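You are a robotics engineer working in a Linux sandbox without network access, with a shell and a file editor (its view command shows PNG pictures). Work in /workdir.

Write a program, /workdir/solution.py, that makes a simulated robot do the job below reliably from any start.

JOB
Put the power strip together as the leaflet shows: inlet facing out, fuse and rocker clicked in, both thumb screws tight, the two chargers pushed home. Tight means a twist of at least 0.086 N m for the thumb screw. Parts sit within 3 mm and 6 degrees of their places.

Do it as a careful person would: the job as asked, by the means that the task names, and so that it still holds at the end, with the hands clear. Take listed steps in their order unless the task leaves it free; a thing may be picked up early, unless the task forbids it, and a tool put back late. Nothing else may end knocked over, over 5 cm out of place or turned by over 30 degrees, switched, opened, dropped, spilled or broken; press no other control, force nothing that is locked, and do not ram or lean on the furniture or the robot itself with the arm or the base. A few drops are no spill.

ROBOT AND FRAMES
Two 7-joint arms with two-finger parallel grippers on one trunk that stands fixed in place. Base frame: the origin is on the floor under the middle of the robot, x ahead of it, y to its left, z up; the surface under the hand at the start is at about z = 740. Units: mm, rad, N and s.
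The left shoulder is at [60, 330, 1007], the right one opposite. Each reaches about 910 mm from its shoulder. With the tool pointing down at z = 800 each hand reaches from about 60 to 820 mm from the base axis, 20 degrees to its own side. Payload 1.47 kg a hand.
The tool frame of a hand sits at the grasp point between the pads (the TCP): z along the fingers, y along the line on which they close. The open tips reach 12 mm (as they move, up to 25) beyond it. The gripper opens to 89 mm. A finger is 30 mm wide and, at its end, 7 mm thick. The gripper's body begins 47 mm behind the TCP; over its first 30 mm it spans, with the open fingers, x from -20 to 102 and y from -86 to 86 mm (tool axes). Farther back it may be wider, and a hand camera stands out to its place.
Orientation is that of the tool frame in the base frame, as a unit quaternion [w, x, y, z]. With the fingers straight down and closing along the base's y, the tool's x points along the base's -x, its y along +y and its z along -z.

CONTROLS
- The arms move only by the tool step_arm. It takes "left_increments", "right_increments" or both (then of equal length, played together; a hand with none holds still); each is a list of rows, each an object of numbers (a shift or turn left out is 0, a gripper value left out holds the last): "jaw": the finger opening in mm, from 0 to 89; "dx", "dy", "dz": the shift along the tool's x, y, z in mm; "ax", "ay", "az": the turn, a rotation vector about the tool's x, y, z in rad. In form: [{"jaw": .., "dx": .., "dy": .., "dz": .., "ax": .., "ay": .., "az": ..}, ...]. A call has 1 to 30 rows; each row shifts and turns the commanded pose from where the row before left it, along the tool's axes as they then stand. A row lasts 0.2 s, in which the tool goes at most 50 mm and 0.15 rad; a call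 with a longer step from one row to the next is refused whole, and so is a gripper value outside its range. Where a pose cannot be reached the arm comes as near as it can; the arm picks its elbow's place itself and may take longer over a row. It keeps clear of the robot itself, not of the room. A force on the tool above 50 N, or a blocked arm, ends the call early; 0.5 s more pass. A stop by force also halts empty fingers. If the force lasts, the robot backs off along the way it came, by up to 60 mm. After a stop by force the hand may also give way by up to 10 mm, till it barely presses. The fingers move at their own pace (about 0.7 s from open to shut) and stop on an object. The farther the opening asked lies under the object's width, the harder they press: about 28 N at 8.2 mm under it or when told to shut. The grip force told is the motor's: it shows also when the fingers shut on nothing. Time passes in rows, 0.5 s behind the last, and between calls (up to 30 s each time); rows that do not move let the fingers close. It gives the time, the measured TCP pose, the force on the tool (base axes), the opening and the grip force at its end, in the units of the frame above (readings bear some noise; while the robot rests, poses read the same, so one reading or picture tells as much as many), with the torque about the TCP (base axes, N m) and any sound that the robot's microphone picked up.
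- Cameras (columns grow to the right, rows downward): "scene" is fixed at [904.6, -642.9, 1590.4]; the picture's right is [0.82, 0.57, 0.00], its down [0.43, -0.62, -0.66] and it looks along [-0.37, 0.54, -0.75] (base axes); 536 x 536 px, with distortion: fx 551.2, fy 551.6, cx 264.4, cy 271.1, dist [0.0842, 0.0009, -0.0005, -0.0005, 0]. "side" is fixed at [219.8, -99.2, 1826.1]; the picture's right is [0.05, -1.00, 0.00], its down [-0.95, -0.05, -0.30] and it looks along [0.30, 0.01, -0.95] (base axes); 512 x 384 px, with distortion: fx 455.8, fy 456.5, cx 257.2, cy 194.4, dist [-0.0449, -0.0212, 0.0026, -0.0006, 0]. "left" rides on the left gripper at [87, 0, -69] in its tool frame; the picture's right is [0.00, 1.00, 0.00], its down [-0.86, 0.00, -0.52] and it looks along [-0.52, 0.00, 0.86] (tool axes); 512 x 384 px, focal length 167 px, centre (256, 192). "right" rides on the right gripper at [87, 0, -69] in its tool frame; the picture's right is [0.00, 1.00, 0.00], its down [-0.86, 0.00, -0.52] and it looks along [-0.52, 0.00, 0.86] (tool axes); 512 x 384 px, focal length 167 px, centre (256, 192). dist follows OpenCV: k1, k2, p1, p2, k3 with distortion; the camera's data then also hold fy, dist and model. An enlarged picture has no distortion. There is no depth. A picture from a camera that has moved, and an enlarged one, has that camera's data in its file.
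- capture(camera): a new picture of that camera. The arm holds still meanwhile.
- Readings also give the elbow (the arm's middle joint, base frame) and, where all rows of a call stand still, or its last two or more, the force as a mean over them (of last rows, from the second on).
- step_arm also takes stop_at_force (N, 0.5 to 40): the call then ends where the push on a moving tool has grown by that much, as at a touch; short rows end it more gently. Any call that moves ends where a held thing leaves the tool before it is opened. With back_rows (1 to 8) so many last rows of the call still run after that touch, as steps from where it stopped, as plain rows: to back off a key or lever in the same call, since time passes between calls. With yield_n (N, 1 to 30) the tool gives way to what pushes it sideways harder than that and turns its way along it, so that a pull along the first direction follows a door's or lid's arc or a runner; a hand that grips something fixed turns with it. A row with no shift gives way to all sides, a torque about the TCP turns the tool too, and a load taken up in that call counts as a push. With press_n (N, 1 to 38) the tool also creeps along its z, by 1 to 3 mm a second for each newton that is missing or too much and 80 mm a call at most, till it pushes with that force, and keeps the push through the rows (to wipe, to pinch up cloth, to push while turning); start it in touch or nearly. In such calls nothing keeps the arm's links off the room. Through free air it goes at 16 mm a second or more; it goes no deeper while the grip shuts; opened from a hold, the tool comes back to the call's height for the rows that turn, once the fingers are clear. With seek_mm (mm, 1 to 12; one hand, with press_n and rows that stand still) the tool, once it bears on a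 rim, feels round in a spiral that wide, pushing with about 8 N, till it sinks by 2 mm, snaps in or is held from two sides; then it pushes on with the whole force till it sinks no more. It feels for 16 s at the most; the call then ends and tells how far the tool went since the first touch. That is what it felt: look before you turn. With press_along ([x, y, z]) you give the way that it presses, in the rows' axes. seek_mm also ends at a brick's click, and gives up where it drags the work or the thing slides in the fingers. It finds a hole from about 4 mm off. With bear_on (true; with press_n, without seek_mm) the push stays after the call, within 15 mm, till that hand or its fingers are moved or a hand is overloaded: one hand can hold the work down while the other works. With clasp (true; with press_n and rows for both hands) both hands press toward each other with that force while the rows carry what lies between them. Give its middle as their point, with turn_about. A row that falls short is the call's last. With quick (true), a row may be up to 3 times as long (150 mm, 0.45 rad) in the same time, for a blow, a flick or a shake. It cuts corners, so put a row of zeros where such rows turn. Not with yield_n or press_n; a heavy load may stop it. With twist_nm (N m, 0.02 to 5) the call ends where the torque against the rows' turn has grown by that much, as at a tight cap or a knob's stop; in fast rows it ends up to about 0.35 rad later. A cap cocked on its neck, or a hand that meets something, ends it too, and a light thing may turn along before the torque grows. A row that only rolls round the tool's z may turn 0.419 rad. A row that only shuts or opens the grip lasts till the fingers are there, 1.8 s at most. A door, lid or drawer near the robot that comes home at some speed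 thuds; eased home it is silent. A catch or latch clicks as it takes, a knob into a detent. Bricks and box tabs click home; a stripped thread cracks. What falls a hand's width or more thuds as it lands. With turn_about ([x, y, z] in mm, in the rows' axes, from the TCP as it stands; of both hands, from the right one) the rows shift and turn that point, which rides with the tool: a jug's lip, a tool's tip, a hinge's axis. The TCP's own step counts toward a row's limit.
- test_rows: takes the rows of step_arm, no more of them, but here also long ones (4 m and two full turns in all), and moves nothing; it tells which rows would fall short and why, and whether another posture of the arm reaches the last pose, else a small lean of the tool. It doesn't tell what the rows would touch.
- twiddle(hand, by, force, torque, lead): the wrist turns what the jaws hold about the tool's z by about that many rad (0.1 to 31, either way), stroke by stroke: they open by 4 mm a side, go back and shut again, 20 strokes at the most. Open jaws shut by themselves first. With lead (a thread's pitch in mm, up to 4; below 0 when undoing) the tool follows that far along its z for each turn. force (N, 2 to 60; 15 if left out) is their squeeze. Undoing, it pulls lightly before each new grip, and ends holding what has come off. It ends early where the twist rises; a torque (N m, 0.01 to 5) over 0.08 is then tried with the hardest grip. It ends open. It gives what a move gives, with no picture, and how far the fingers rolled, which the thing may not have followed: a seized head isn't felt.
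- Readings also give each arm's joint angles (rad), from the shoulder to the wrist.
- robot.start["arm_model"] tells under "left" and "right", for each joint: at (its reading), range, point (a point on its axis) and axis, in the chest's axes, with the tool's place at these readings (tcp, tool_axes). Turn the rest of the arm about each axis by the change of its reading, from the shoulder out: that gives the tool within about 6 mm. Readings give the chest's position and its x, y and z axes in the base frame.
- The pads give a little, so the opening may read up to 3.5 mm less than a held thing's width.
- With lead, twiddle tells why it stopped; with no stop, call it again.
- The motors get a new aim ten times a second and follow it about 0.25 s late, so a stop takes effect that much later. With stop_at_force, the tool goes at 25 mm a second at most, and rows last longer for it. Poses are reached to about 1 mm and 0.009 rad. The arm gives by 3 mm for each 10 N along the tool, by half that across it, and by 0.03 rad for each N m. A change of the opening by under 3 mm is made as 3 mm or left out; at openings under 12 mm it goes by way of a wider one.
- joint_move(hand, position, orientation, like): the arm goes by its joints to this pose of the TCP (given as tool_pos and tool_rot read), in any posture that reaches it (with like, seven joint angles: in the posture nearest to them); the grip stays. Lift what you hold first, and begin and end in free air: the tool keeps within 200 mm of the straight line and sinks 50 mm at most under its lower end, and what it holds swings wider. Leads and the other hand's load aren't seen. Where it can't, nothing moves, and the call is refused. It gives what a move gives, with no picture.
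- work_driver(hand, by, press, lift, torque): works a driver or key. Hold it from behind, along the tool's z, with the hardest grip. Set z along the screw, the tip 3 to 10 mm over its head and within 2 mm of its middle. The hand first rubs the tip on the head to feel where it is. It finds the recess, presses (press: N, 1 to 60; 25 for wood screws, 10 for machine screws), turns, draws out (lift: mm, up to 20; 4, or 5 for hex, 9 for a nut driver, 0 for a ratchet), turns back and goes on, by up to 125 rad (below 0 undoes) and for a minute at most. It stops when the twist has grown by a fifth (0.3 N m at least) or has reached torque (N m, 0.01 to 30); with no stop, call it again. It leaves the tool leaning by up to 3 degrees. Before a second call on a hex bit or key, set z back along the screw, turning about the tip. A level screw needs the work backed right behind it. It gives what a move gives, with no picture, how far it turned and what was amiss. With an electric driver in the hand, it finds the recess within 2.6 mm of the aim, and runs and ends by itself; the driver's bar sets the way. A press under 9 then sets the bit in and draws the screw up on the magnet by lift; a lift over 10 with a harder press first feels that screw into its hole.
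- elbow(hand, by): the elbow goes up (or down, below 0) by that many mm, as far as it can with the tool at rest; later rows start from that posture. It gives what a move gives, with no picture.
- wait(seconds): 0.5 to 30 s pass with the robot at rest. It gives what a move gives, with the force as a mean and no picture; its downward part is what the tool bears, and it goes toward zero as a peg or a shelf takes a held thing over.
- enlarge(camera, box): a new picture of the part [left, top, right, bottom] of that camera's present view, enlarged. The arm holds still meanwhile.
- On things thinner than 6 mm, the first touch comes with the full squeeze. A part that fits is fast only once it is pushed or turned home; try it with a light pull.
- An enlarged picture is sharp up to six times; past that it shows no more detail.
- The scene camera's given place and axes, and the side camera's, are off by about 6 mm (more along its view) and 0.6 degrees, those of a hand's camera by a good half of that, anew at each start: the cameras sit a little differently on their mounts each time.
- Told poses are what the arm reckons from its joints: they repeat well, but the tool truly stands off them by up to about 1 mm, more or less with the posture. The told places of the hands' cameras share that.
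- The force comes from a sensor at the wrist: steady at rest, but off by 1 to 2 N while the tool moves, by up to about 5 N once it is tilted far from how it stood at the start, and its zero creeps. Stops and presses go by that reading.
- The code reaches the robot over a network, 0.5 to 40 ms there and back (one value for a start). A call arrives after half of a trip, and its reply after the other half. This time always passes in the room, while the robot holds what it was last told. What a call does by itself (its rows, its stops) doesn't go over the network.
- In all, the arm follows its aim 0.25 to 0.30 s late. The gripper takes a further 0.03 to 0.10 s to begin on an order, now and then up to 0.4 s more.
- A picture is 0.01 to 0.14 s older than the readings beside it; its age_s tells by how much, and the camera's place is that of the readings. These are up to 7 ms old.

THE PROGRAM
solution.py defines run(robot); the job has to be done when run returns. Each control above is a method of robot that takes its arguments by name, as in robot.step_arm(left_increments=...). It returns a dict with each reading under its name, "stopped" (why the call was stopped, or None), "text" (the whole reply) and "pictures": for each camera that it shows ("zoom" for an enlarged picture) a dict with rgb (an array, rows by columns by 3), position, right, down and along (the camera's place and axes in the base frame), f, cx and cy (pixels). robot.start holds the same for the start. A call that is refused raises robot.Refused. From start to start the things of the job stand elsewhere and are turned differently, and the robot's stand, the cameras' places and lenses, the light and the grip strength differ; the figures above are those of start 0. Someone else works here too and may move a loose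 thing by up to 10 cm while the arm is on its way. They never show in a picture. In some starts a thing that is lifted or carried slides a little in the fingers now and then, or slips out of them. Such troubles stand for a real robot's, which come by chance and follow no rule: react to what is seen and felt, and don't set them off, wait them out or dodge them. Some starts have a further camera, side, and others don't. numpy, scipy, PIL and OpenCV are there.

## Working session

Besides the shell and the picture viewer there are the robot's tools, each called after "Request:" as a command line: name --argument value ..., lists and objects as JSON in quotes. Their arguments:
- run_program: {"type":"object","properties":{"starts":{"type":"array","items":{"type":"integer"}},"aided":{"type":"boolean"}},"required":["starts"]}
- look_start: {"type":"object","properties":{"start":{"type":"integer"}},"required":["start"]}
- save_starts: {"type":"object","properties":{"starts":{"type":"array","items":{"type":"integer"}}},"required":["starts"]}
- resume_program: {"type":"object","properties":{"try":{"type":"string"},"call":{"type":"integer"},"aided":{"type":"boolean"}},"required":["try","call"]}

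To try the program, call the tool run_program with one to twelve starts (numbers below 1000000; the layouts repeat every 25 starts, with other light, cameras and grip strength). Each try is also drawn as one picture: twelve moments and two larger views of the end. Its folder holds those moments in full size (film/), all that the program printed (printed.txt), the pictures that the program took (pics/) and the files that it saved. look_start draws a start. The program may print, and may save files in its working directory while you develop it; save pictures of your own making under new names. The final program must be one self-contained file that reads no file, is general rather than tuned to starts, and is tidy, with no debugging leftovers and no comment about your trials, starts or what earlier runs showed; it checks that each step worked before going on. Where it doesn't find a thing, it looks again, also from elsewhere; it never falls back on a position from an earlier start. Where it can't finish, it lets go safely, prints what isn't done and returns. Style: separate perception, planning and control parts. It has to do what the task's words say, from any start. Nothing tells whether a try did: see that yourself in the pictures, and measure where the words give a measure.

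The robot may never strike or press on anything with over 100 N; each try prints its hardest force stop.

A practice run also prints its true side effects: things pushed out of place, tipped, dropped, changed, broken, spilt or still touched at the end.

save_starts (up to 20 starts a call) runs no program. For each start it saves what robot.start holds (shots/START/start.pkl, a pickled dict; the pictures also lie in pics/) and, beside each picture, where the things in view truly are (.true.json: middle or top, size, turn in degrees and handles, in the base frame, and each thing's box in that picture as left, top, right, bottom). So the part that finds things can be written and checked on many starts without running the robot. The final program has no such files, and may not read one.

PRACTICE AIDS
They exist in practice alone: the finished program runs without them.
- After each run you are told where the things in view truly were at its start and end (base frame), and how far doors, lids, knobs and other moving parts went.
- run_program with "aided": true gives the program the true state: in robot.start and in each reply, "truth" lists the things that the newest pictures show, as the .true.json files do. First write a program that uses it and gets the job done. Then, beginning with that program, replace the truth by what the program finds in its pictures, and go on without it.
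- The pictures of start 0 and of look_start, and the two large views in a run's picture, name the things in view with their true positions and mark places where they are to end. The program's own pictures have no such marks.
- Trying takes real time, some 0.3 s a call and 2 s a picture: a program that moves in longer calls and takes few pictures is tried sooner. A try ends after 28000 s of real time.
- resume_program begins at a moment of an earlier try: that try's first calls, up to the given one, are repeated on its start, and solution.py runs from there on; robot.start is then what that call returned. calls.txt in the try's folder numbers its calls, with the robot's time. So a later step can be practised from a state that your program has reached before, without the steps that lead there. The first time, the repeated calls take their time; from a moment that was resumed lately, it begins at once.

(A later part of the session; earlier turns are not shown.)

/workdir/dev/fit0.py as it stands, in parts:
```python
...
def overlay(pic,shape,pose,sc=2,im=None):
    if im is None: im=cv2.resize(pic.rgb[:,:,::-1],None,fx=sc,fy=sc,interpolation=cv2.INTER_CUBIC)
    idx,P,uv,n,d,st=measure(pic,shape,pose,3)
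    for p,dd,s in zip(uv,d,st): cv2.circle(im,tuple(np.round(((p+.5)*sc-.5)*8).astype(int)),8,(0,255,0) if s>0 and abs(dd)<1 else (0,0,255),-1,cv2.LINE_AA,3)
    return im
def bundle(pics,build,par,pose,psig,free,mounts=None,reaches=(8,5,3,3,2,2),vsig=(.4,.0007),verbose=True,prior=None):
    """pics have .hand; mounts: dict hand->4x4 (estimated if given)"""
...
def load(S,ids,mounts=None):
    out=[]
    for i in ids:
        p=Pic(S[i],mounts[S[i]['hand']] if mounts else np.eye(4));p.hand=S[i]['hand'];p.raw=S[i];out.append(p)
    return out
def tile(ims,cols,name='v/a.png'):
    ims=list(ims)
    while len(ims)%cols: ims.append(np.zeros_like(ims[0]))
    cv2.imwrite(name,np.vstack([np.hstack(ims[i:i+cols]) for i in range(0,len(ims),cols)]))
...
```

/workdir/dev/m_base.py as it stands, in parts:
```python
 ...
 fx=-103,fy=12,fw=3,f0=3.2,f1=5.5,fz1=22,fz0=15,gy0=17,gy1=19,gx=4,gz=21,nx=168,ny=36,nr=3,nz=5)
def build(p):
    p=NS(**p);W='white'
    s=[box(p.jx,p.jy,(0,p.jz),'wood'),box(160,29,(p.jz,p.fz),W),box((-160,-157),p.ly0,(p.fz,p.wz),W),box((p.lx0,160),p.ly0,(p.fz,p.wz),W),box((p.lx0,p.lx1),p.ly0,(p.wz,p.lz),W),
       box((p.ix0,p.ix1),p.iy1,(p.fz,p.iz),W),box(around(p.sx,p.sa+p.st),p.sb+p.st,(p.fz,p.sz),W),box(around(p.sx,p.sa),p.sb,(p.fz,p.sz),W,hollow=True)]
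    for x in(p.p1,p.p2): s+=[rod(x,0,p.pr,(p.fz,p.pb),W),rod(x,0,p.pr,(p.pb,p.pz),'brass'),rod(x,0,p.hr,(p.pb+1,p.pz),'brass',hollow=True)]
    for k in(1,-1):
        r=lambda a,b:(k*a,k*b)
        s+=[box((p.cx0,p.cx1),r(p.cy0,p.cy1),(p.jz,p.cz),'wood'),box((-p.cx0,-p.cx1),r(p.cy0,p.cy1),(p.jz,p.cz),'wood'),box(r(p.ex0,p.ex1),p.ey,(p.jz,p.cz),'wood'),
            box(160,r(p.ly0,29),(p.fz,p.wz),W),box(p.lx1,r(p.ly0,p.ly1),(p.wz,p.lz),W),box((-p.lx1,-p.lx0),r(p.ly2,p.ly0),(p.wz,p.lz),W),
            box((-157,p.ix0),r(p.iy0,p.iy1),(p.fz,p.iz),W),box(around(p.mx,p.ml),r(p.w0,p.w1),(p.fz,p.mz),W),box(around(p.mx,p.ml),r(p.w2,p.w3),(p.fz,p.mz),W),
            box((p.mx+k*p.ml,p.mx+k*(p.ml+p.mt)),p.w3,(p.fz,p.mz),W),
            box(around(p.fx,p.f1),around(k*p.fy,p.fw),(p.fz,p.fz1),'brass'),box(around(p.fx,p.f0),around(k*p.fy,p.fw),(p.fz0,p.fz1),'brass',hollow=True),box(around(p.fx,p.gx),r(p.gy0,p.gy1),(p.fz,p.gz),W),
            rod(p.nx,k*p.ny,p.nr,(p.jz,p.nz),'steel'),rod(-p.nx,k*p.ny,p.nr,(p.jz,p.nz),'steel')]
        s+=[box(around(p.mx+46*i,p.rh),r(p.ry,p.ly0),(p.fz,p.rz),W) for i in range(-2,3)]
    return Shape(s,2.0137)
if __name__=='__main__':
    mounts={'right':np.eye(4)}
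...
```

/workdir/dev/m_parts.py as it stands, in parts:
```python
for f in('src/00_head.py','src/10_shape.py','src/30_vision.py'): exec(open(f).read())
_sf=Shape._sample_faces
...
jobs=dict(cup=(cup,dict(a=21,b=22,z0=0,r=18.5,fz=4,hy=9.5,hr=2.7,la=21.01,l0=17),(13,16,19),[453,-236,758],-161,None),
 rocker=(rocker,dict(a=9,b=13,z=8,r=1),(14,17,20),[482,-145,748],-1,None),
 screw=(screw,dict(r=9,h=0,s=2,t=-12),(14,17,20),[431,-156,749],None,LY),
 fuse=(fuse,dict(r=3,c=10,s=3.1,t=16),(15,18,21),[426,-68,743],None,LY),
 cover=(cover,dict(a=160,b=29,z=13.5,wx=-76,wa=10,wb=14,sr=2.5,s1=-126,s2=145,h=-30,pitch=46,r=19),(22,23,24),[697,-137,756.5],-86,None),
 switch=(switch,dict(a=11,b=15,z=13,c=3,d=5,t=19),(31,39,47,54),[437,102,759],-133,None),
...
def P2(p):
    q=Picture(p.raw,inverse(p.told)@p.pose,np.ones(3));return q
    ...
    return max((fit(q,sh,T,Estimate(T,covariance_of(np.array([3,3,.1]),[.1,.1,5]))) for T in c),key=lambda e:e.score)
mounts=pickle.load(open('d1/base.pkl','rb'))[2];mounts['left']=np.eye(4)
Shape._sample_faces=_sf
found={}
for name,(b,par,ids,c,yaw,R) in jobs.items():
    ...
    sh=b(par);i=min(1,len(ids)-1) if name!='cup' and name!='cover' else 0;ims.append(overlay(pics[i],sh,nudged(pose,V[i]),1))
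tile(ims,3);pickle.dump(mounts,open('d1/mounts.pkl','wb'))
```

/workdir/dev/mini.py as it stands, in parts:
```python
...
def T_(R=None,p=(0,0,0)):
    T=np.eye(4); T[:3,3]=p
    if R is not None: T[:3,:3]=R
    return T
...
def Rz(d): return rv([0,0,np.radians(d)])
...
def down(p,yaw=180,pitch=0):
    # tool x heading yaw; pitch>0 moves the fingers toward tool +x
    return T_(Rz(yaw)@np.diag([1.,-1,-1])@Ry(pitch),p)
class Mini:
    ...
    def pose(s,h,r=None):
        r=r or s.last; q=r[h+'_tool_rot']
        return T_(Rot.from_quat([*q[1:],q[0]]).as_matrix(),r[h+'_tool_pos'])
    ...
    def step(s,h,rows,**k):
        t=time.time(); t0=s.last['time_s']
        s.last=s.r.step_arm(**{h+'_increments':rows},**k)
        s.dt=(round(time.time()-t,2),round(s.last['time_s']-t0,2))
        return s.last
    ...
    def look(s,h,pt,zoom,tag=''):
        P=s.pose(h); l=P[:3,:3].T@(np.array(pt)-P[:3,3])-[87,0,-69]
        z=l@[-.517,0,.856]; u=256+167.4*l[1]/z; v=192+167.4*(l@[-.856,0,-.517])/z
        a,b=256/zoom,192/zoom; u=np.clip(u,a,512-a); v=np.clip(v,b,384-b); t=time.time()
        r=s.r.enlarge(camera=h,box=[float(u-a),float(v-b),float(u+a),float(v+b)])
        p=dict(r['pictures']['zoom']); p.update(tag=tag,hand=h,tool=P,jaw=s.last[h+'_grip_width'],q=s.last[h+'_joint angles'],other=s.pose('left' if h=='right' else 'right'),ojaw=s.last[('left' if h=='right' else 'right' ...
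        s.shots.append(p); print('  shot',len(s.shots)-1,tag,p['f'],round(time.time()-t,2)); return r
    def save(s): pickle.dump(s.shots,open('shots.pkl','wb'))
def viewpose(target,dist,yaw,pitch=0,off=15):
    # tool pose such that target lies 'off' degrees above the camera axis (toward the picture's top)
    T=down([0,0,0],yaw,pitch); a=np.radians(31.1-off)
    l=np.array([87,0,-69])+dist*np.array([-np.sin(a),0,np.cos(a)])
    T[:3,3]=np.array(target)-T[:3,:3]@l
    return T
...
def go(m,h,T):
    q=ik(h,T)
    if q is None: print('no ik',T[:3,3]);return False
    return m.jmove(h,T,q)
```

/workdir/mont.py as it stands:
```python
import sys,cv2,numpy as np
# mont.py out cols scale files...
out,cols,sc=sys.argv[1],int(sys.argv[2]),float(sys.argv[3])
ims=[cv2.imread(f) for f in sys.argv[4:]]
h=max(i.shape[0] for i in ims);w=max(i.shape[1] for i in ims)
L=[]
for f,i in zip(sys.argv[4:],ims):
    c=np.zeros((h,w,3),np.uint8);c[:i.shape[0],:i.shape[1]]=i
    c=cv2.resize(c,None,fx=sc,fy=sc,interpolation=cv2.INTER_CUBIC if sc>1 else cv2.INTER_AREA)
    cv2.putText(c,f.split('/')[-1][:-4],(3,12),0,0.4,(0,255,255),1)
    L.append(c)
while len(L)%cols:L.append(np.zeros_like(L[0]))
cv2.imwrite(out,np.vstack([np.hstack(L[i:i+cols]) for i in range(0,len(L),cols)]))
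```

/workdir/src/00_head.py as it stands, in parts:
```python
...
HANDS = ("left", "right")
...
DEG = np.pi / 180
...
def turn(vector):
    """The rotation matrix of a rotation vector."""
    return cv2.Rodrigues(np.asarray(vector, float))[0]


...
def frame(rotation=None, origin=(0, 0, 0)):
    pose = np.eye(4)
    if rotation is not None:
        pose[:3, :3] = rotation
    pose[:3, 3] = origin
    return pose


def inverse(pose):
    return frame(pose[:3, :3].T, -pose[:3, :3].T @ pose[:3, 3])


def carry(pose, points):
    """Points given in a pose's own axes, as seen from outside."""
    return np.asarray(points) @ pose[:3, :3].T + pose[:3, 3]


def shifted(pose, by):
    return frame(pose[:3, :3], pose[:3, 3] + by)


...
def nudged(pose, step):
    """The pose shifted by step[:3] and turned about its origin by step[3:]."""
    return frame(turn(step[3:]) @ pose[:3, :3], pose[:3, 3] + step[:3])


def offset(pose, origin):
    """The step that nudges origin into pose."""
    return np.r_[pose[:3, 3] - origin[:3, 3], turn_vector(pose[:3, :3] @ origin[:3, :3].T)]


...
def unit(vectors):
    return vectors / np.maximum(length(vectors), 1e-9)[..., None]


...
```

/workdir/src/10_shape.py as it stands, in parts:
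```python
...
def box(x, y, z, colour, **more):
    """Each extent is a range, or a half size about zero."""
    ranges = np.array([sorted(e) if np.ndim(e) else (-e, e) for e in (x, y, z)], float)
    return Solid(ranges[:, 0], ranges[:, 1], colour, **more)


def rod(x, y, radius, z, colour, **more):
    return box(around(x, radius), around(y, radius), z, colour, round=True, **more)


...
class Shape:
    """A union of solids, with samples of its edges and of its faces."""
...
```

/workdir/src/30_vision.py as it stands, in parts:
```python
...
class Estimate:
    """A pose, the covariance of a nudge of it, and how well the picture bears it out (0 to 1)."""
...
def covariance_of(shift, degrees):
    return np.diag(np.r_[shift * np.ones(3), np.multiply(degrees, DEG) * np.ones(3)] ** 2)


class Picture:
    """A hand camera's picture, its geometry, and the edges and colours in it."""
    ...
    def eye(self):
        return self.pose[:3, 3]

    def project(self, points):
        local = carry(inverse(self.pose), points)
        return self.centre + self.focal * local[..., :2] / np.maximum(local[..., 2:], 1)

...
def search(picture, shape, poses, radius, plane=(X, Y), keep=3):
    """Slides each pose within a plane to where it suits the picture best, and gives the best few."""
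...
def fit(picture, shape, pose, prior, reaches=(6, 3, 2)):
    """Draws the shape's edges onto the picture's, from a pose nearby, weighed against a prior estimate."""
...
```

View /workdir/v/a.png

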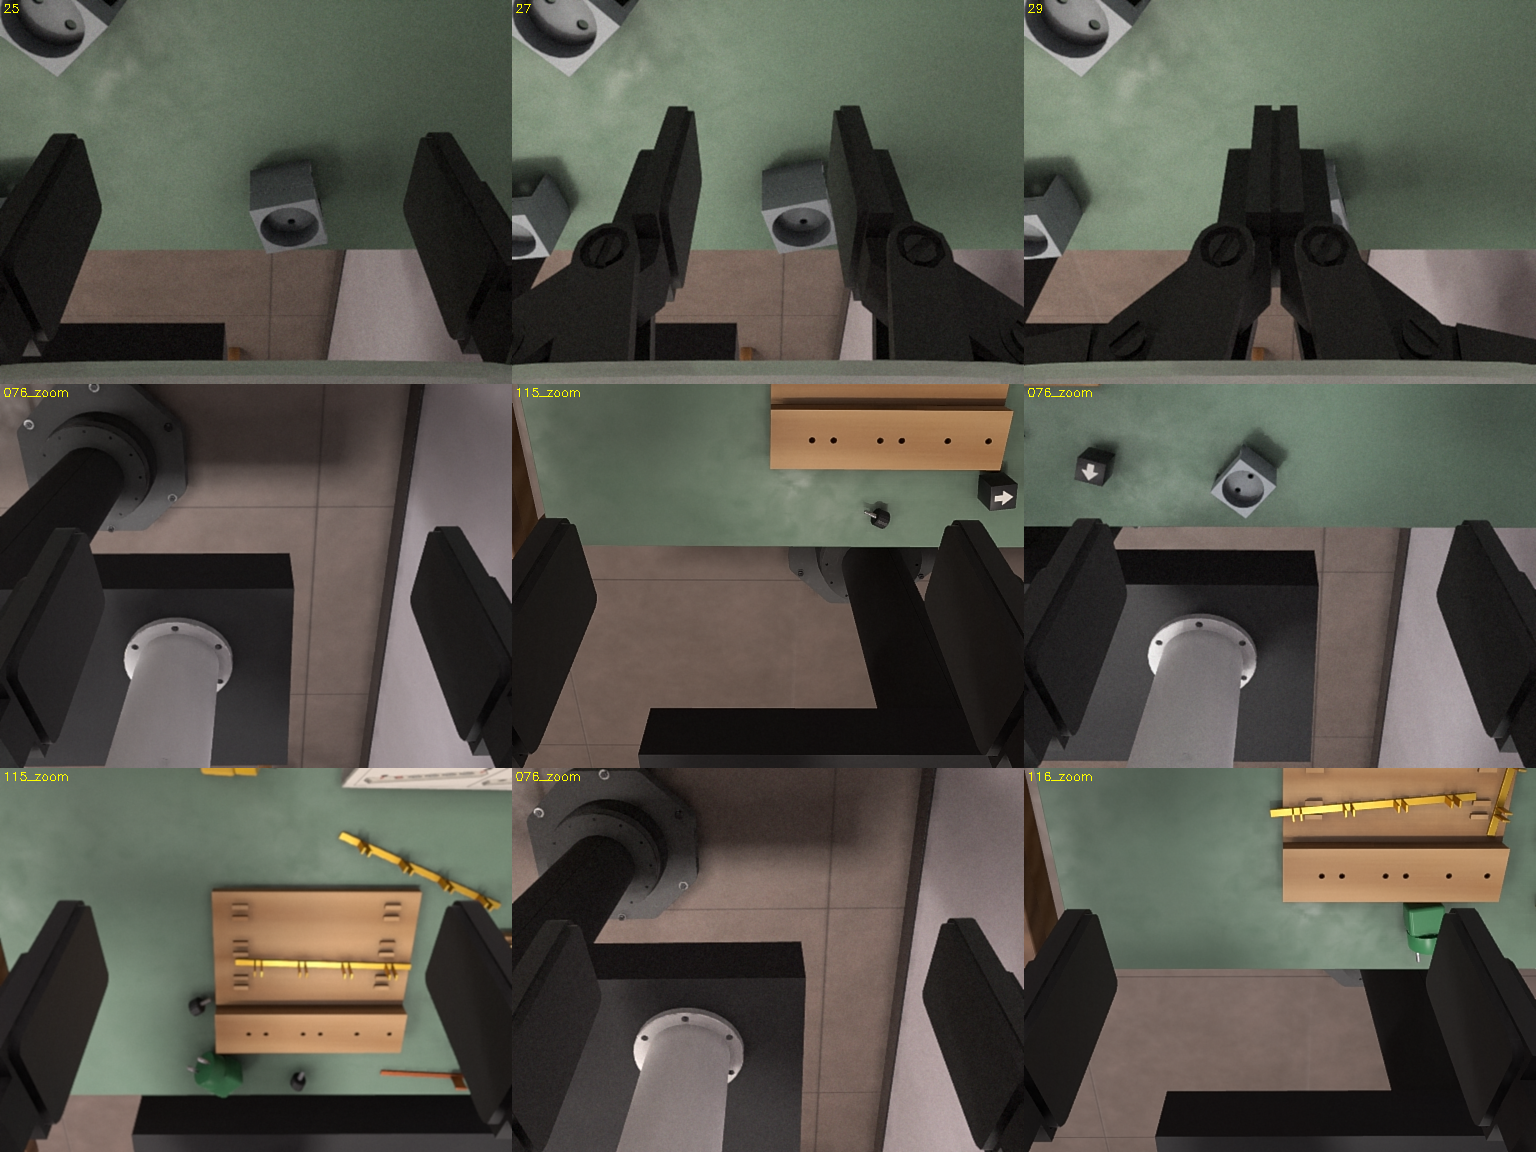

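```bash
cd /workdir && cat > dev/m_joint.py <<'E'
src=open('dev/m_parts.py').read();exec(src[:src.index('found={}')])
bs=open('dev/m_base.py').read();exec(bs[bs.index('def build'):bs.index("if __name__")])
jobs['cup'][1].update(r=19.15,fz=5.75,z0=2,hr=2.83,l0=19)
jobs['cover'][1].update(wa=9.6,wb=13.8,r=19.2,z=14)
jobs['inlet'][1].update(x0=-8.3,x1=1.05,x2=8.3,w=7.6,s=2.85,z=12.4)
jobs['switch'][1].update(z=13.3)
bp,bpose,mounts=pickle.load(open('d1/base.pkl','rb'));mounts=pickle.load(open('d1/mounts.pkl','rb'))
obs=[];poses={}
def free(q,sh,T):
    pr=Estimate(T,covariance_of(10,2))
    for k in range(2): e=fit(q,sh,T,pr,(10,6,4,3,2));T=e.pose
    return e
for name in('cup','cover','rocker','switch','inlet'):
    b,par,ids,c,yaw,R=jobs[name];sh=b(par);poses[name]=frame(turn(yaw*DEG*Z),c)
    for p in load(S,ids,mounts):
        q=P2(p);T=poses[name];w=unit(T[:3,3]-q.eye)
        e=max((free(q,sh,t) for t in search(q,sh,[shifted(T,w*d) for d in(0,4,8,12)],6,keep=2)),key=lambda e:e.edges)
        obs.append((name,p,q,e));print(name,round(e.edges,2),e.pose[:3,3]-c)
sh=build(bp);poses['base']=bpose
for i,p in zip([*range(12),37,45,52,59],load(S,[*range(12),37,45,52,59],mounts)):
    q=P2(p);T=bpose;w=q.pose[:3,2]
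    e=max((free(q,sh,t) for t in ([T] if i<12 else search(q,sh,[shifted(T,Z*d) for d in(2,5,8)],6,keep=2))),key=lambda e:e.edges)
    obs.append(('base',p,q,e));print('base',i,round(e.edges,2),e.pose[:3,3]-bpose[:3,3],np.degrees(offset(e.pose,bpose)[3:]))
N=list(poses)
def res(x):
    r=[x[:12]/np.tile([4,4,6,.008,.008,.008],2)];M={h:nudged(np.eye(4),x[6*i:6*i+6]) for i,h in enumerate(HANDS)}
    for i,n in enumerate(N): r.append(x[12+6*i:18+6*i]/([.6,.6,.3,.002,.002,.02] if n!='base' else [5,5,10,.002,.002,.1]))
    for n,p,q,e in obs:
        i=N.index(n);T=nudged(poses[n],x[12+6*i:18+6*i]);C=e.covariance+covariance_of(.4,.08)
        r.append(np.linalg.solve(np.linalg.cholesky(C),offset(p.told@M[p.hand]@inverse(q.pose)@e.pose,T)))
    return np.concatenate(r)
o=least_squares(res,np.zeros(12+6*len(N)),loss='soft_l1');x=o.x.reshape(-1,6)
for n,v in zip([*HANDS,*N],x): print(n,v[:3],np.degrees(v[3:]))
print(o.fun[12+6*len(N):].reshape(-1,6).std(0))
pickle.dump(({h:nudged(np.eye(4),x[i]) for i,h in enumerate(HANDS)},{n:nudged(poses[n],x[2+i]) for i,n in enumerate(N)}),open('d1/joint.pkl','wb'))
E
time OMP_NUM_THREADS=1 python dev/m_joint.py
```

```text
cup 0.91 [-0.36  0.73 -7.59]
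cup 0.88 [ 0.14 -0.36 -7.58]
cup 0.95 [-0.12 -0.69 -7.68]
cover 0.93 [-0.32 -0.11 -6.29]
cover 0.94 [ 1.03 -0.71 -5.79]
cover 0.94 [ 0.56 -0.23 -6.25]
rocker 0.96 [ 0.46  0.03 -6.91]
rocker 0.94 [  0.41  -1.82 -10.1 ]
rocker 0.98 [-0.46 -1.23 -7.43]
switch 0.93 [-0.5   0.78 -2.97]
switch 0.95 [ 0.22 -0.1  -3.01]
switch 0.94 [-0.74  1.12 -2.04]
switch 0.9 [ 0.22  1.2  -1.86]
inlet 0.91 [-0.28  0.89 -2.07]
inlet 0.88 [ 0.83 -0.43 -2.48]
inlet 0.96 [ 1.11  0.01 -1.2 ]
base 0 0.72 [-0.14 -0.05  0.17] [-0.06 -0.06 -0.03]
base 1 0.81 [ 0.06 -0.21 -0.13] [-0.   -0.   -0.01]
base 2 0.86 [-0.7   0.5   0.22] [-0.02  0.02  0.  ]
base 3 0.73 [ 0.09  0.08 -0.19] [0.06 0.12 0.02]
base 4 0.79 [0.75 0.07 0.44] [-0.31 -0.12  0.07]
base 5 0.84 [ 0.83 -0.39  0.13] [ 0.09 -0.12  0.01]
base 6 0.9 [-0.28  0.08 -0.23] [-0.01 -0.17  0.01]
base 7 0.84 [ 0.76  0.09 -0.17] [ 0.02 -0.18 -0.01]
base 8 0.74 [ 1.11 -0.07 -0.88] [-0.23  0.5   0.13]
base 9 0.83 [ 1.5  -0.35  0.14] [ 0.2  -0.22 -0.03]
base 10 0.87 [ 0.02 -0.04  0.15] [0.1  0.17 0.04]
base 11 0.83 [1.4  0.15 0.23] [ 0.18  0.09 -0.02]
base 37 0.78 [1.2  1.26 6.09] [-0.07 -0.09  0.65]
base 45 0.79 [1.4  0.97 6.6 ] [-0.23  0.13  0.65]
base 52 0.81 [2.04 0.84 6.67] [-0.29 -0.16  0.73]
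base 59 0.82 [1.71 0.86 6.58] [-0.21  0.1   0.71]
left [-1.99  1.94 -1.09] [-0.17 -0.17  0.39]
right [ 1.55  4.   -5.41] [ 0.17 -0.08  0.37]
cup [ 0.16  0.18 -0.07] [ 0.05  0.03 -0.57]
cover [ 0.25 -0.27  0.91] [-0.03 -0.05  0.19]
rocker [ 0.23 -0.15 -0.04] [-0.06  0.04  0.04]
switch [-0.12  0.77 -0.39] [ 0.01 -0.05 -0.4 ]
inlet [ 0.46  0.26 -0.03] [ 0.02 -0.   -0.49]
base [0.89 0.01 7.48] [-0.02  0.    0.37]
[0.58 1.31 1.04 1.61 1.55 0.45]
real	0m13.636s
user	0m13.241s
sys	0m0.440s
```

```bash
cd /workdir
cat > exp/e4.py <<'E'
def run(robot):
    m=Mini(robot)
    go(m,'right',viewpose([430,-20,900],260,0,10,20))
    for roll in(0,90,180):
        T=T_(np.array([[0,0,1],[-1,0,0],[0,-1,0.]]).T@Rz(-roll),[430,-40,900])
        if not go(m,'left',T): continue
        for jaw in((89,60,30,0) if roll!=0 else (89,)):
            m.step('left',[dict(jaw=jaw)]*2)
            m.look('right',[430,60,900],2.4,f'wide {roll} {jaw}')
            m.look('right',[430,-20,900],6,f'tip {roll} {jaw}')
    go(m,'left',down([400,350,1000],0,0))
    go(m,'right',down([600,-450,830],0,20))
    for jaw in(89,60,40,20,0):
        m.step('right',[dict(jaw=jaw)]*2)
        for box in([154,170,358,323],[170,200,256,264.5],[256,200,342,264.5],[213,200,299,264.5]):
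            p=dict(robot.enlarge(camera='right',box=box)['pictures']['zoom']);p.update(hand='right',jaw=m.last['right_grip_width'],tool=m.pose('right'));m.shots.append(p)
    m.save()
E
cat dev/mini.py exp/e4.py | sed "s/; print('  shot'.*; return r/; return r/" > solution.py
```

```text
(no output)
```

Request:
run_program --starts '[0]'

```text
start 0: the program ran to its end; ended at 39 s after 58 calls; force stops 0; side effects: none; picture: runs/007_start0/film.png
truly, at the start (base frame, mm): copper earth bar middle [568.0, 260.0, 757.0], turned -77.0 degrees; brass contact rail middle [642.0, 316.0, 758.0], turned 81.0 degrees; brass contact rail middle [711.0, 143.0, 750.0], turned 90.0 degrees; mains inlet middle [462.0, -21.0, 752.0], turned -15.0 degrees; switch block middle [437.0, 102.0, 759.0], turned -133.0 degrees; socket cup middle [448.0, -328.0, 758.0], turned -173.0 degrees; socket cup middle [453.0, -236.0, 758.0], turned -161.0 degrees; socket cup middle [459.0, -522.0, 758.0], turned -75.0 degrees; socket cup middle [604.0, -400.0, 758.0], turned -47.0 degrees; strip cover middle [697.0, -137.0, 756.0], turned -86.0 degrees; cartridge fuse middle [426.0, -68.0, 743.0], turned -92.0 degrees; red rocker middle [482.0, -145.0, 748.0], turned -1.0 degrees; thumb screw middle [748.0, 146.0, 749.0], turned -166.0 degrees; thumb screw middle [431.0, -156.0, 749.0], turned 62.0 degrees; green charger middle [821.0, 206.0, 758.0], turned -108.0 degrees; yellow charger middle [467.0, 40.0, 758.0], turned -10.0 degrees
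truly, at the end (base frame, mm): copper earth bar middle [568.0, 260.0, 757.0], turned -77.0 degrees; brass contact rail middle [642.0, 316.0, 758.0], turned 81.0 degrees; brass contact rail middle [711.0, 143.0, 750.0], turned 90.0 degrees; mains inlet middle [462.0, -21.0, 752.0], turned -15.0 degrees; switch block middle [437.0, 102.0, 759.0], turned -133.0 degrees; socket cup middle [448.0, -328.0, 758.0], turned -173.0 degrees; socket cup middle [453.0, -236.0, 758.0], turned -161.0 degrees; socket cup middle [459.0, -522.0, 758.0], turned -75.0 degrees; socket cup middle [610.0, -325.0, 758.0], turned -49.0 degrees; strip cover middle [697.0, -137.0, 756.0], turned -86.0 degrees; cartridge fuse middle [426.0, -68.0, 743.0], turned -92.0 degrees; red rocker middle [482.0, -145.0, 748.0], turned -1.0 degrees; thumb screw middle [748.0, 146.0, 749.0], turned -166.0 degrees; thumb screw middle [431.0, -156.0, 749.0], turned 62.0 degrees; green charger middle [821.0, 206.0, 758.0], turned -108.0 degrees; yellow charger middle [467.0, 40.0, 758.0], turned -10.0 degrees
```

```bash
cd /workdir && mkdir -p d2 && cp runs/007_start0/shots.pkl d2/ && python - <<'E'
import pickle,cv2
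S=pickle.load(open('d2/shots.pkl','rb'))
for i,s in enumerate(S): cv2.imwrite(f'd2/{i}.png',s['rgb'][:,:,::-1])
print([(i,s.get('tag')) for i,s in enumerate(S)][:20])
E
python mont.py v/a.png 3 1 d2/{0,2,10,1,3,11,9,17,16}.png
```

```text
[(0, 'wide 0 89'), (1, 'tip 0 89'), (2, 'wide 90 89'), (3, 'tip 90 89'), (4, 'wide 90 60'), (5, 'tip 90 60'), (6, 'wide 90 30'), (7, 'tip 90 30'), (8, 'wide 90 0'), (9, 'tip 90 0'), (10, 'wide 180 89'), (11, 'tip 180 89'), (12, 'wide 180 60'), (13, 'tip 180 60'), (14, 'wide 180 30'), (15, 'tip 180 30'), (16, 'wide 180 0'), (17, 'tip 180 0'), (18, None), (19, None)]
```

View /workdir/v/a.png

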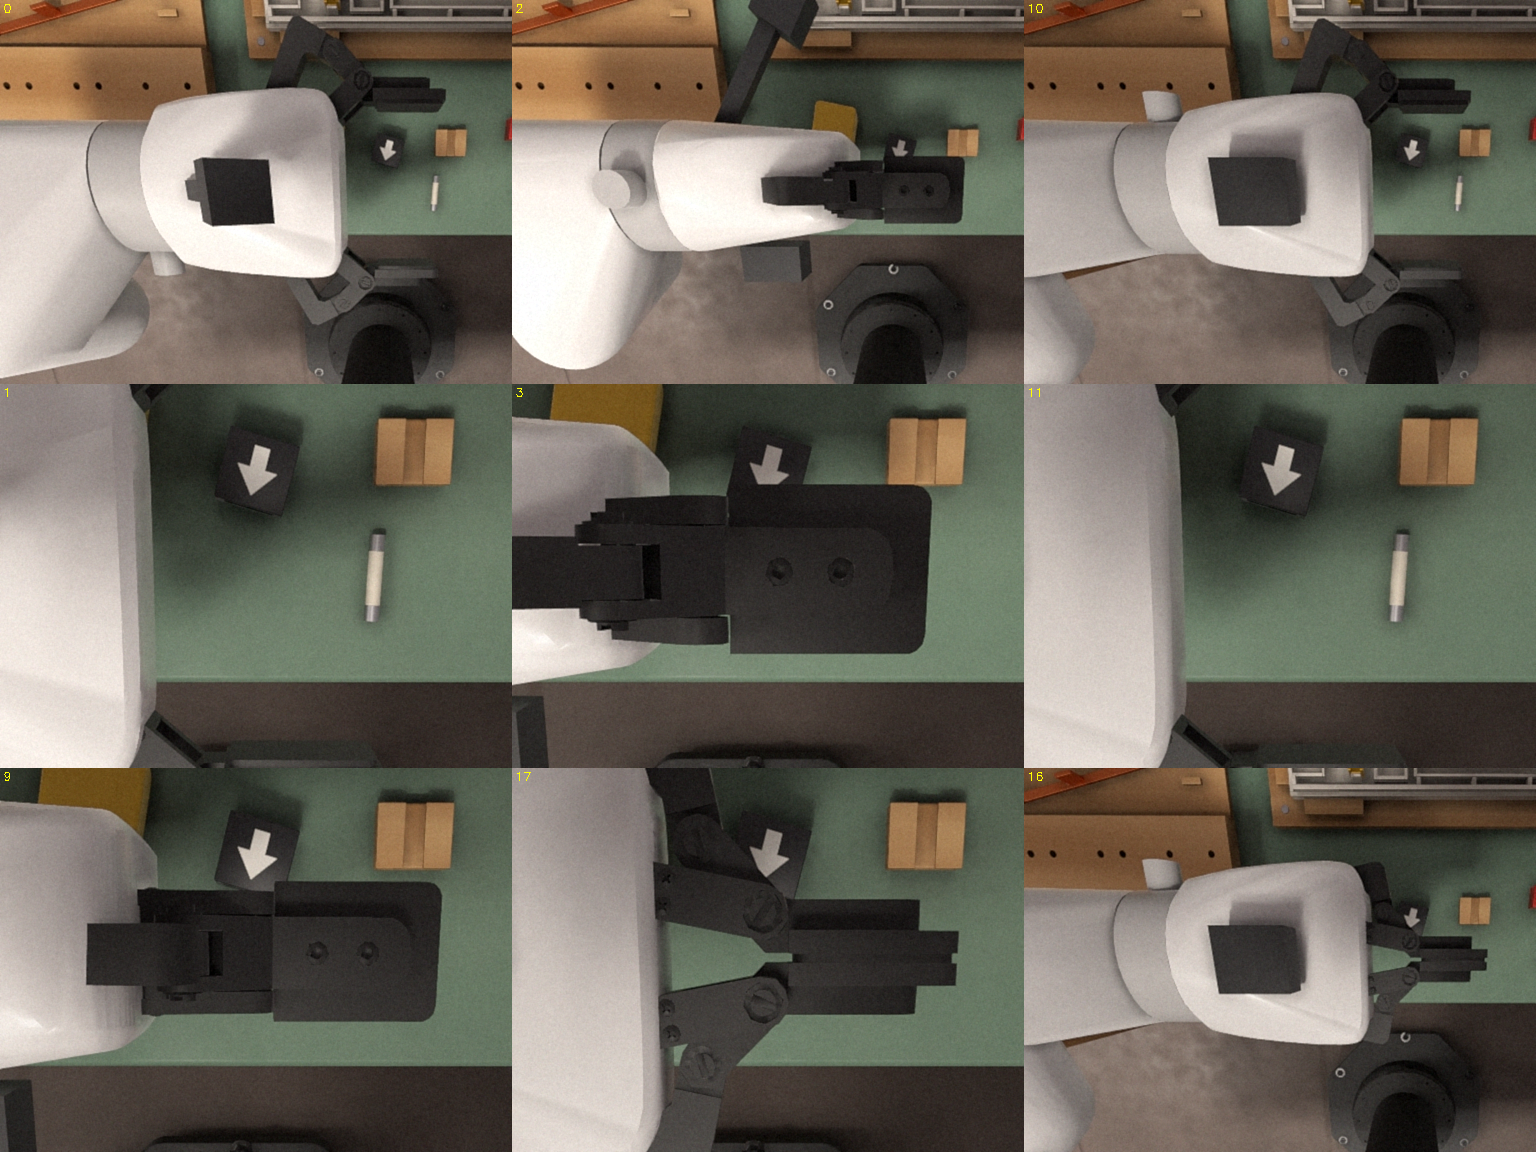

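```bash
cd /workdir && cat > /tmp/g.py <<'E'
for f in('src/00_head.py','src/10_shape.py','src/30_vision.py'): exec(open(f).read())
import pickle
S=pickle.load(open('d2/shots.pkl','rb'));M=pickle.load(open('d1/joint.pkl','rb'))[0]
def rect(i,ax,off,zr,vr,sc,g):
    p=Picture(S[i],M['right'],np.ones(3));T=S[i]['other']
    z,v=np.meshgrid(np.arange(*zr,1/sc),np.arange(*vr,1/sc));P=np.zeros(z.shape+(3,));P[...,2]=z;P[...,ax]=v;P[...,1-ax]=off
    im=cv2.remap(p.rgb[:,:,::-1].copy(),p.project(carry(T,P)).astype('f4'),None,1);im=(255*(im/255)**.6).astype('u1');o=im.copy()
    for a in range(-300,300,g):
        x=int((a-zr[0])*sc);y=int((a-vr[0])*sc);cv2.line(o,(x,0),(x,999),(0,255,255));cv2.line(o,(0,y),(999,y),(0,255,255))
    im=cv2.addWeighted(im,.7,o,.3,0)
    for a in range(-300,300,g):
        x=int((a-zr[0])*sc);y=int((a-vr[0])*sc);cv2.putText(im,str(a),(x,10),0,.35,(255,0,0));cv2.putText(im,str(a),(0,y),0,.35,(255,0,0))
    return cv2.resize(im,(750,int(im.shape[0]*750/im.shape[1])))
cv2.imwrite('v/a.png',np.vstack([np.hstack([rect(10,1,0,(-230,20),(-110,110),3,20),rect(2,0,0,(-230,20),(-110,110),3,20)]),np.hstack([rect(17,1,-10,(-60,30),(-30,30),8.333,5),rect(9,0,5*np.sign(S[9]['other'][2,1]),(-60,30),(-30,30),8.333,5)])]))
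E
python /tmp/g.py; python mont.py v/b.png 3 1 d2/{23,27,33,37,36,18}.png; python -c "
import cv2;i=cv2.imread('/workdir/v/b.png');cv2.imwrite('/workdir/v/b.png',(255*(i/255)**.6).astype('u1'))"
```

```text
(no output)
```

View /workdir/v/a.png

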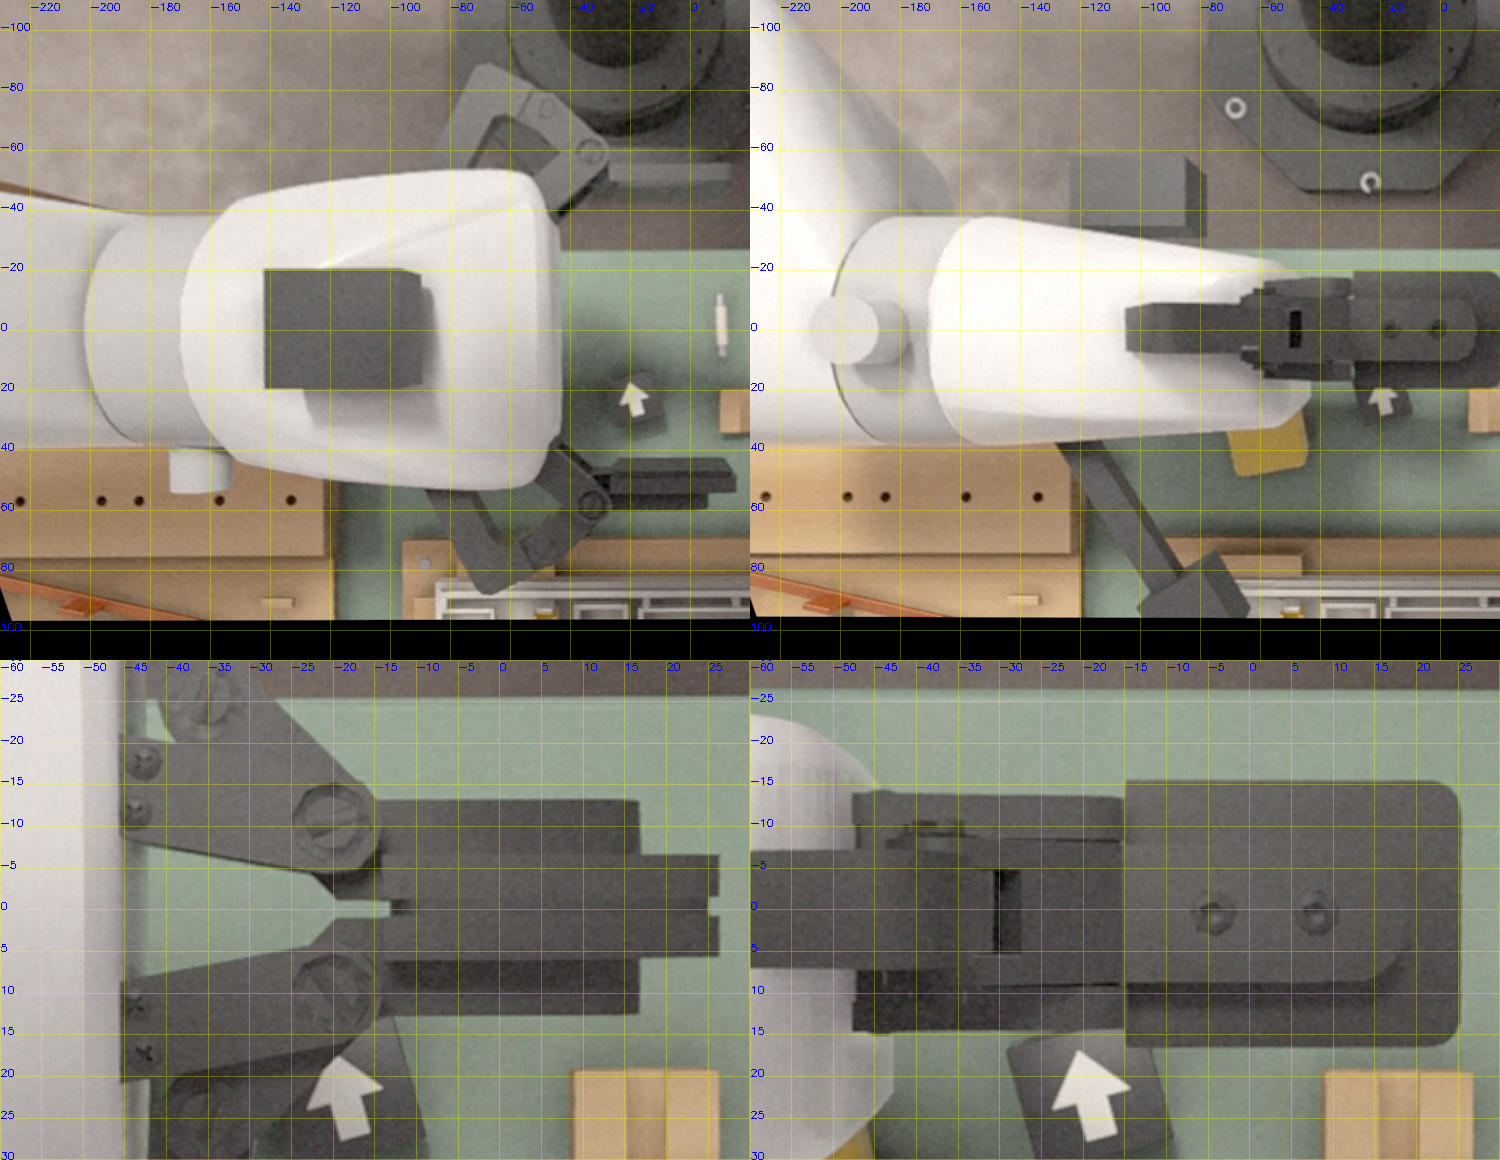

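View /workdir/v/b.png

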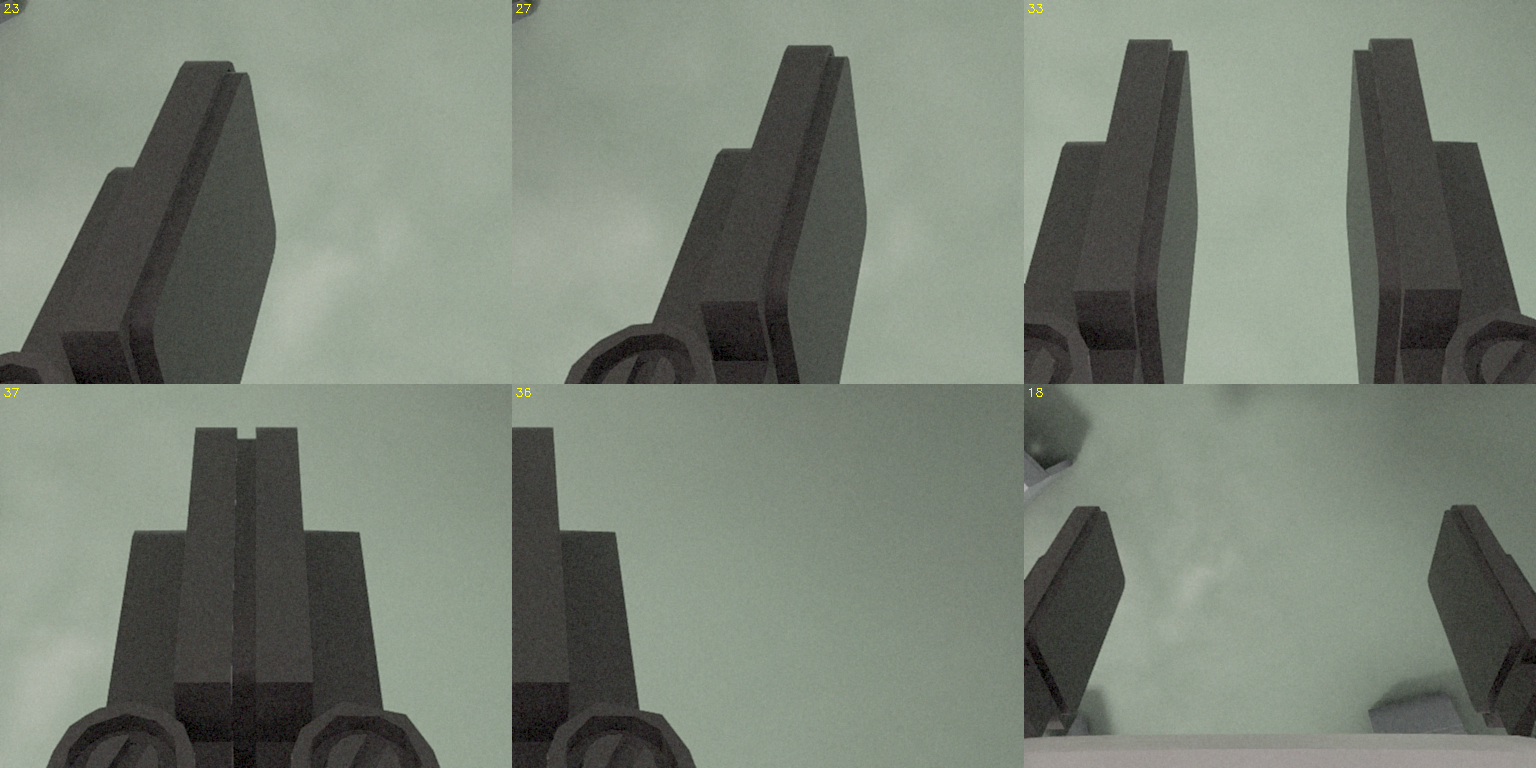

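```bash
cd /workdir
cat > dev/m_finger.py <<'E'
for f in('src/00_head.py','src/10_shape.py','dev/fit0.py'): exec(open(f).read())
from types import SimpleNamespace as NS
S=pickle.load(open('d2/shots.pkl','rb'));mounts={'right':pickle.load(open('d1/joint.pkl','rb'))[0]['right']}
def tip(w): return 12+np.sqrt(55**2-(35.465-(89-w)/2)**2)-42.04
def plate(a,e,r,z): return [box(a,(-40,e-r),z,'black'),box(a-r,(e-r,e),z,'black')]+[rod(k*(a-r),e-r,r,z,'black') for k in(1,-1)]
def build(p):
    p=NS(**p);return Shape(plate(p.a0,p.e0,p.r0,(p.z0,p.z1))+plate(p.a1,p.e1,p.r1,(p.z1,p.z2))+plate(p.a2,p.e2,p.r2,(p.z2,p.z3)),1.0137)
par=dict(a0=15,e0=-1,r0=3,z0=0.01,z1=2,a1=16,e1=0,r1=4,z2=7,a2=8.5,e2=-8,r2=5,z3=14)
pics=[]
for i in range(18,34):
    for k in(1,-1):
        p=load(S,[i],mounts)[0];w=S[i]['jaw'];F=frame(np.array([[-k,0,0],[0,0,1],[0,k,0.]]).T,[0,k*w/2,tip(w)])
        if i==18 and k==1: print(inverse(S[i]['tool'])@p.told)
        a=np.arctan2(.517,.856);C=frame(np.array([[0,1,0],[-np.cos(a),0,-np.sin(a)],[-np.sin(a),0,np.cos(a)]]).T,[87,0,-69])
        p.told=inverse(F)@C;p.pose=p.told@mounts['right'];uv=p.project(np.zeros(3))
        if 20<uv[0]<492: pics.append(p)
par,pose,V=bundle(pics,build,par,np.eye(4),[1e-3]*3+[1e-5]*3,[],mounts,reaches=(20,14,10,8),vsig=(.05,1e-4))
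par,pose,V=bundle(pics,build,par,np.eye(4),[1e-3]*3+[1e-5]*3,[k for k in par if k!='e1'],mounts,reaches=(8,6,4,3,2,2),vsig=(.05,1e-4))
print(np.c_[[p.raw['jaw'] for p in pics],V[:,:3]])
sh=build(par);tile([overlay(pics[i],sh,nudged(pose,V[i]),1) for i in(0,6,-1)],3)
E
time OMP_NUM_THREADS=1 python dev/m_finger.py; python - <<'E'
import pickle,numpy as np
np.set_printoptions(precision=4,suppress=True)
S=pickle.load(open('/workdir/d1/shots.pkl','rb'))
for h in('left','right'): print(np.mean([s['tool'][:3,:3].T@np.c_[s['right'],s['down'],s['along'],s['position']-s['tool'][:3,3]] for s in S if s['hand']==h],0))
E
```

```text
[[  0.    -0.86  -0.52  87.1 ]
 [  1.     0.    -0.    -0.85]
 [  0.    -0.52   0.86 -68.63]
 [  0.     0.     0.     1.  ]]
med res 0.73 pose [-0.  0.  0.] [ 0. -0. -0.] view sd [0.03 0.03 0.08]

right [ 1.21  4.04 -4.62] [ 0.51 -0.01  0.2 ]
med res 0.15 pose [ 0.  0. -0.] [ 0. -0. -0.] view sd [0.01 0.01 0.02]
a0=14.62(0.03) e0=-1.49(0.07) r0=2.80(0.13) z0=-0.01(0.03) z1=1.98(0.03) a1=15.86(0.06) r1=4.16(0.12) z2=6.93(0.04) a2=7.79(0.10) e2=-8.35(0.54) r2=5.57(0.83) z3=13.90(0.05)
right [ 1.22  3.94 -4.05] [ 0.26 -0.02  0.19]
[[88.8   0.01 -0.02  0.02]
 [88.8  -0.01 -0.02  0.02]
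 [88.8  -0.   -0.01  0.01]
 [88.8   0.   -0.01  0.02]
 [60.    0.02 -0.   -0.01]
 [60.   -0.02 -0.   -0.02]
 [60.    0.01  0.01 -0.04]
 [60.    0.    0.01 -0.03]
 [60.    0.    0.01 -0.03]
 [40.    0.01 -0.    0.  ]
 [40.   -0.01 -0.    0.  ]
 [40.    0.02  0.01  0.  ]
 [40.   -0.    0.    0.  ]
 [40.   -0.01  0.01  0.  ]
 [40.    0.01  0.   -0.  ]
 [20.    0.01 -0.    0.  ]
 [20.   -0.01 -0.    0.  ]
 [20.    0.02  0.01  0.01]
 [20.   -0.01  0.01  0.01]
 [20.   -0.01  0.01  0.01]
 [20.    0.02  0.01  0.01]]
[[  0.0034  -0.856   -0.517   87.3517]
 [  1.       0.0029   0.0018   0.5615]
 [ -0.      -0.517    0.856  -69.1314]]
[[  0.0036  -0.8559  -0.5172  86.6578]
 [  1.       0.0032   0.0018  -0.4735]
 [  0.0001  -0.5172   0.8559 -68.5163]]
real	0m5.245s
user	0m5.010s
sys	0m0.208s
```

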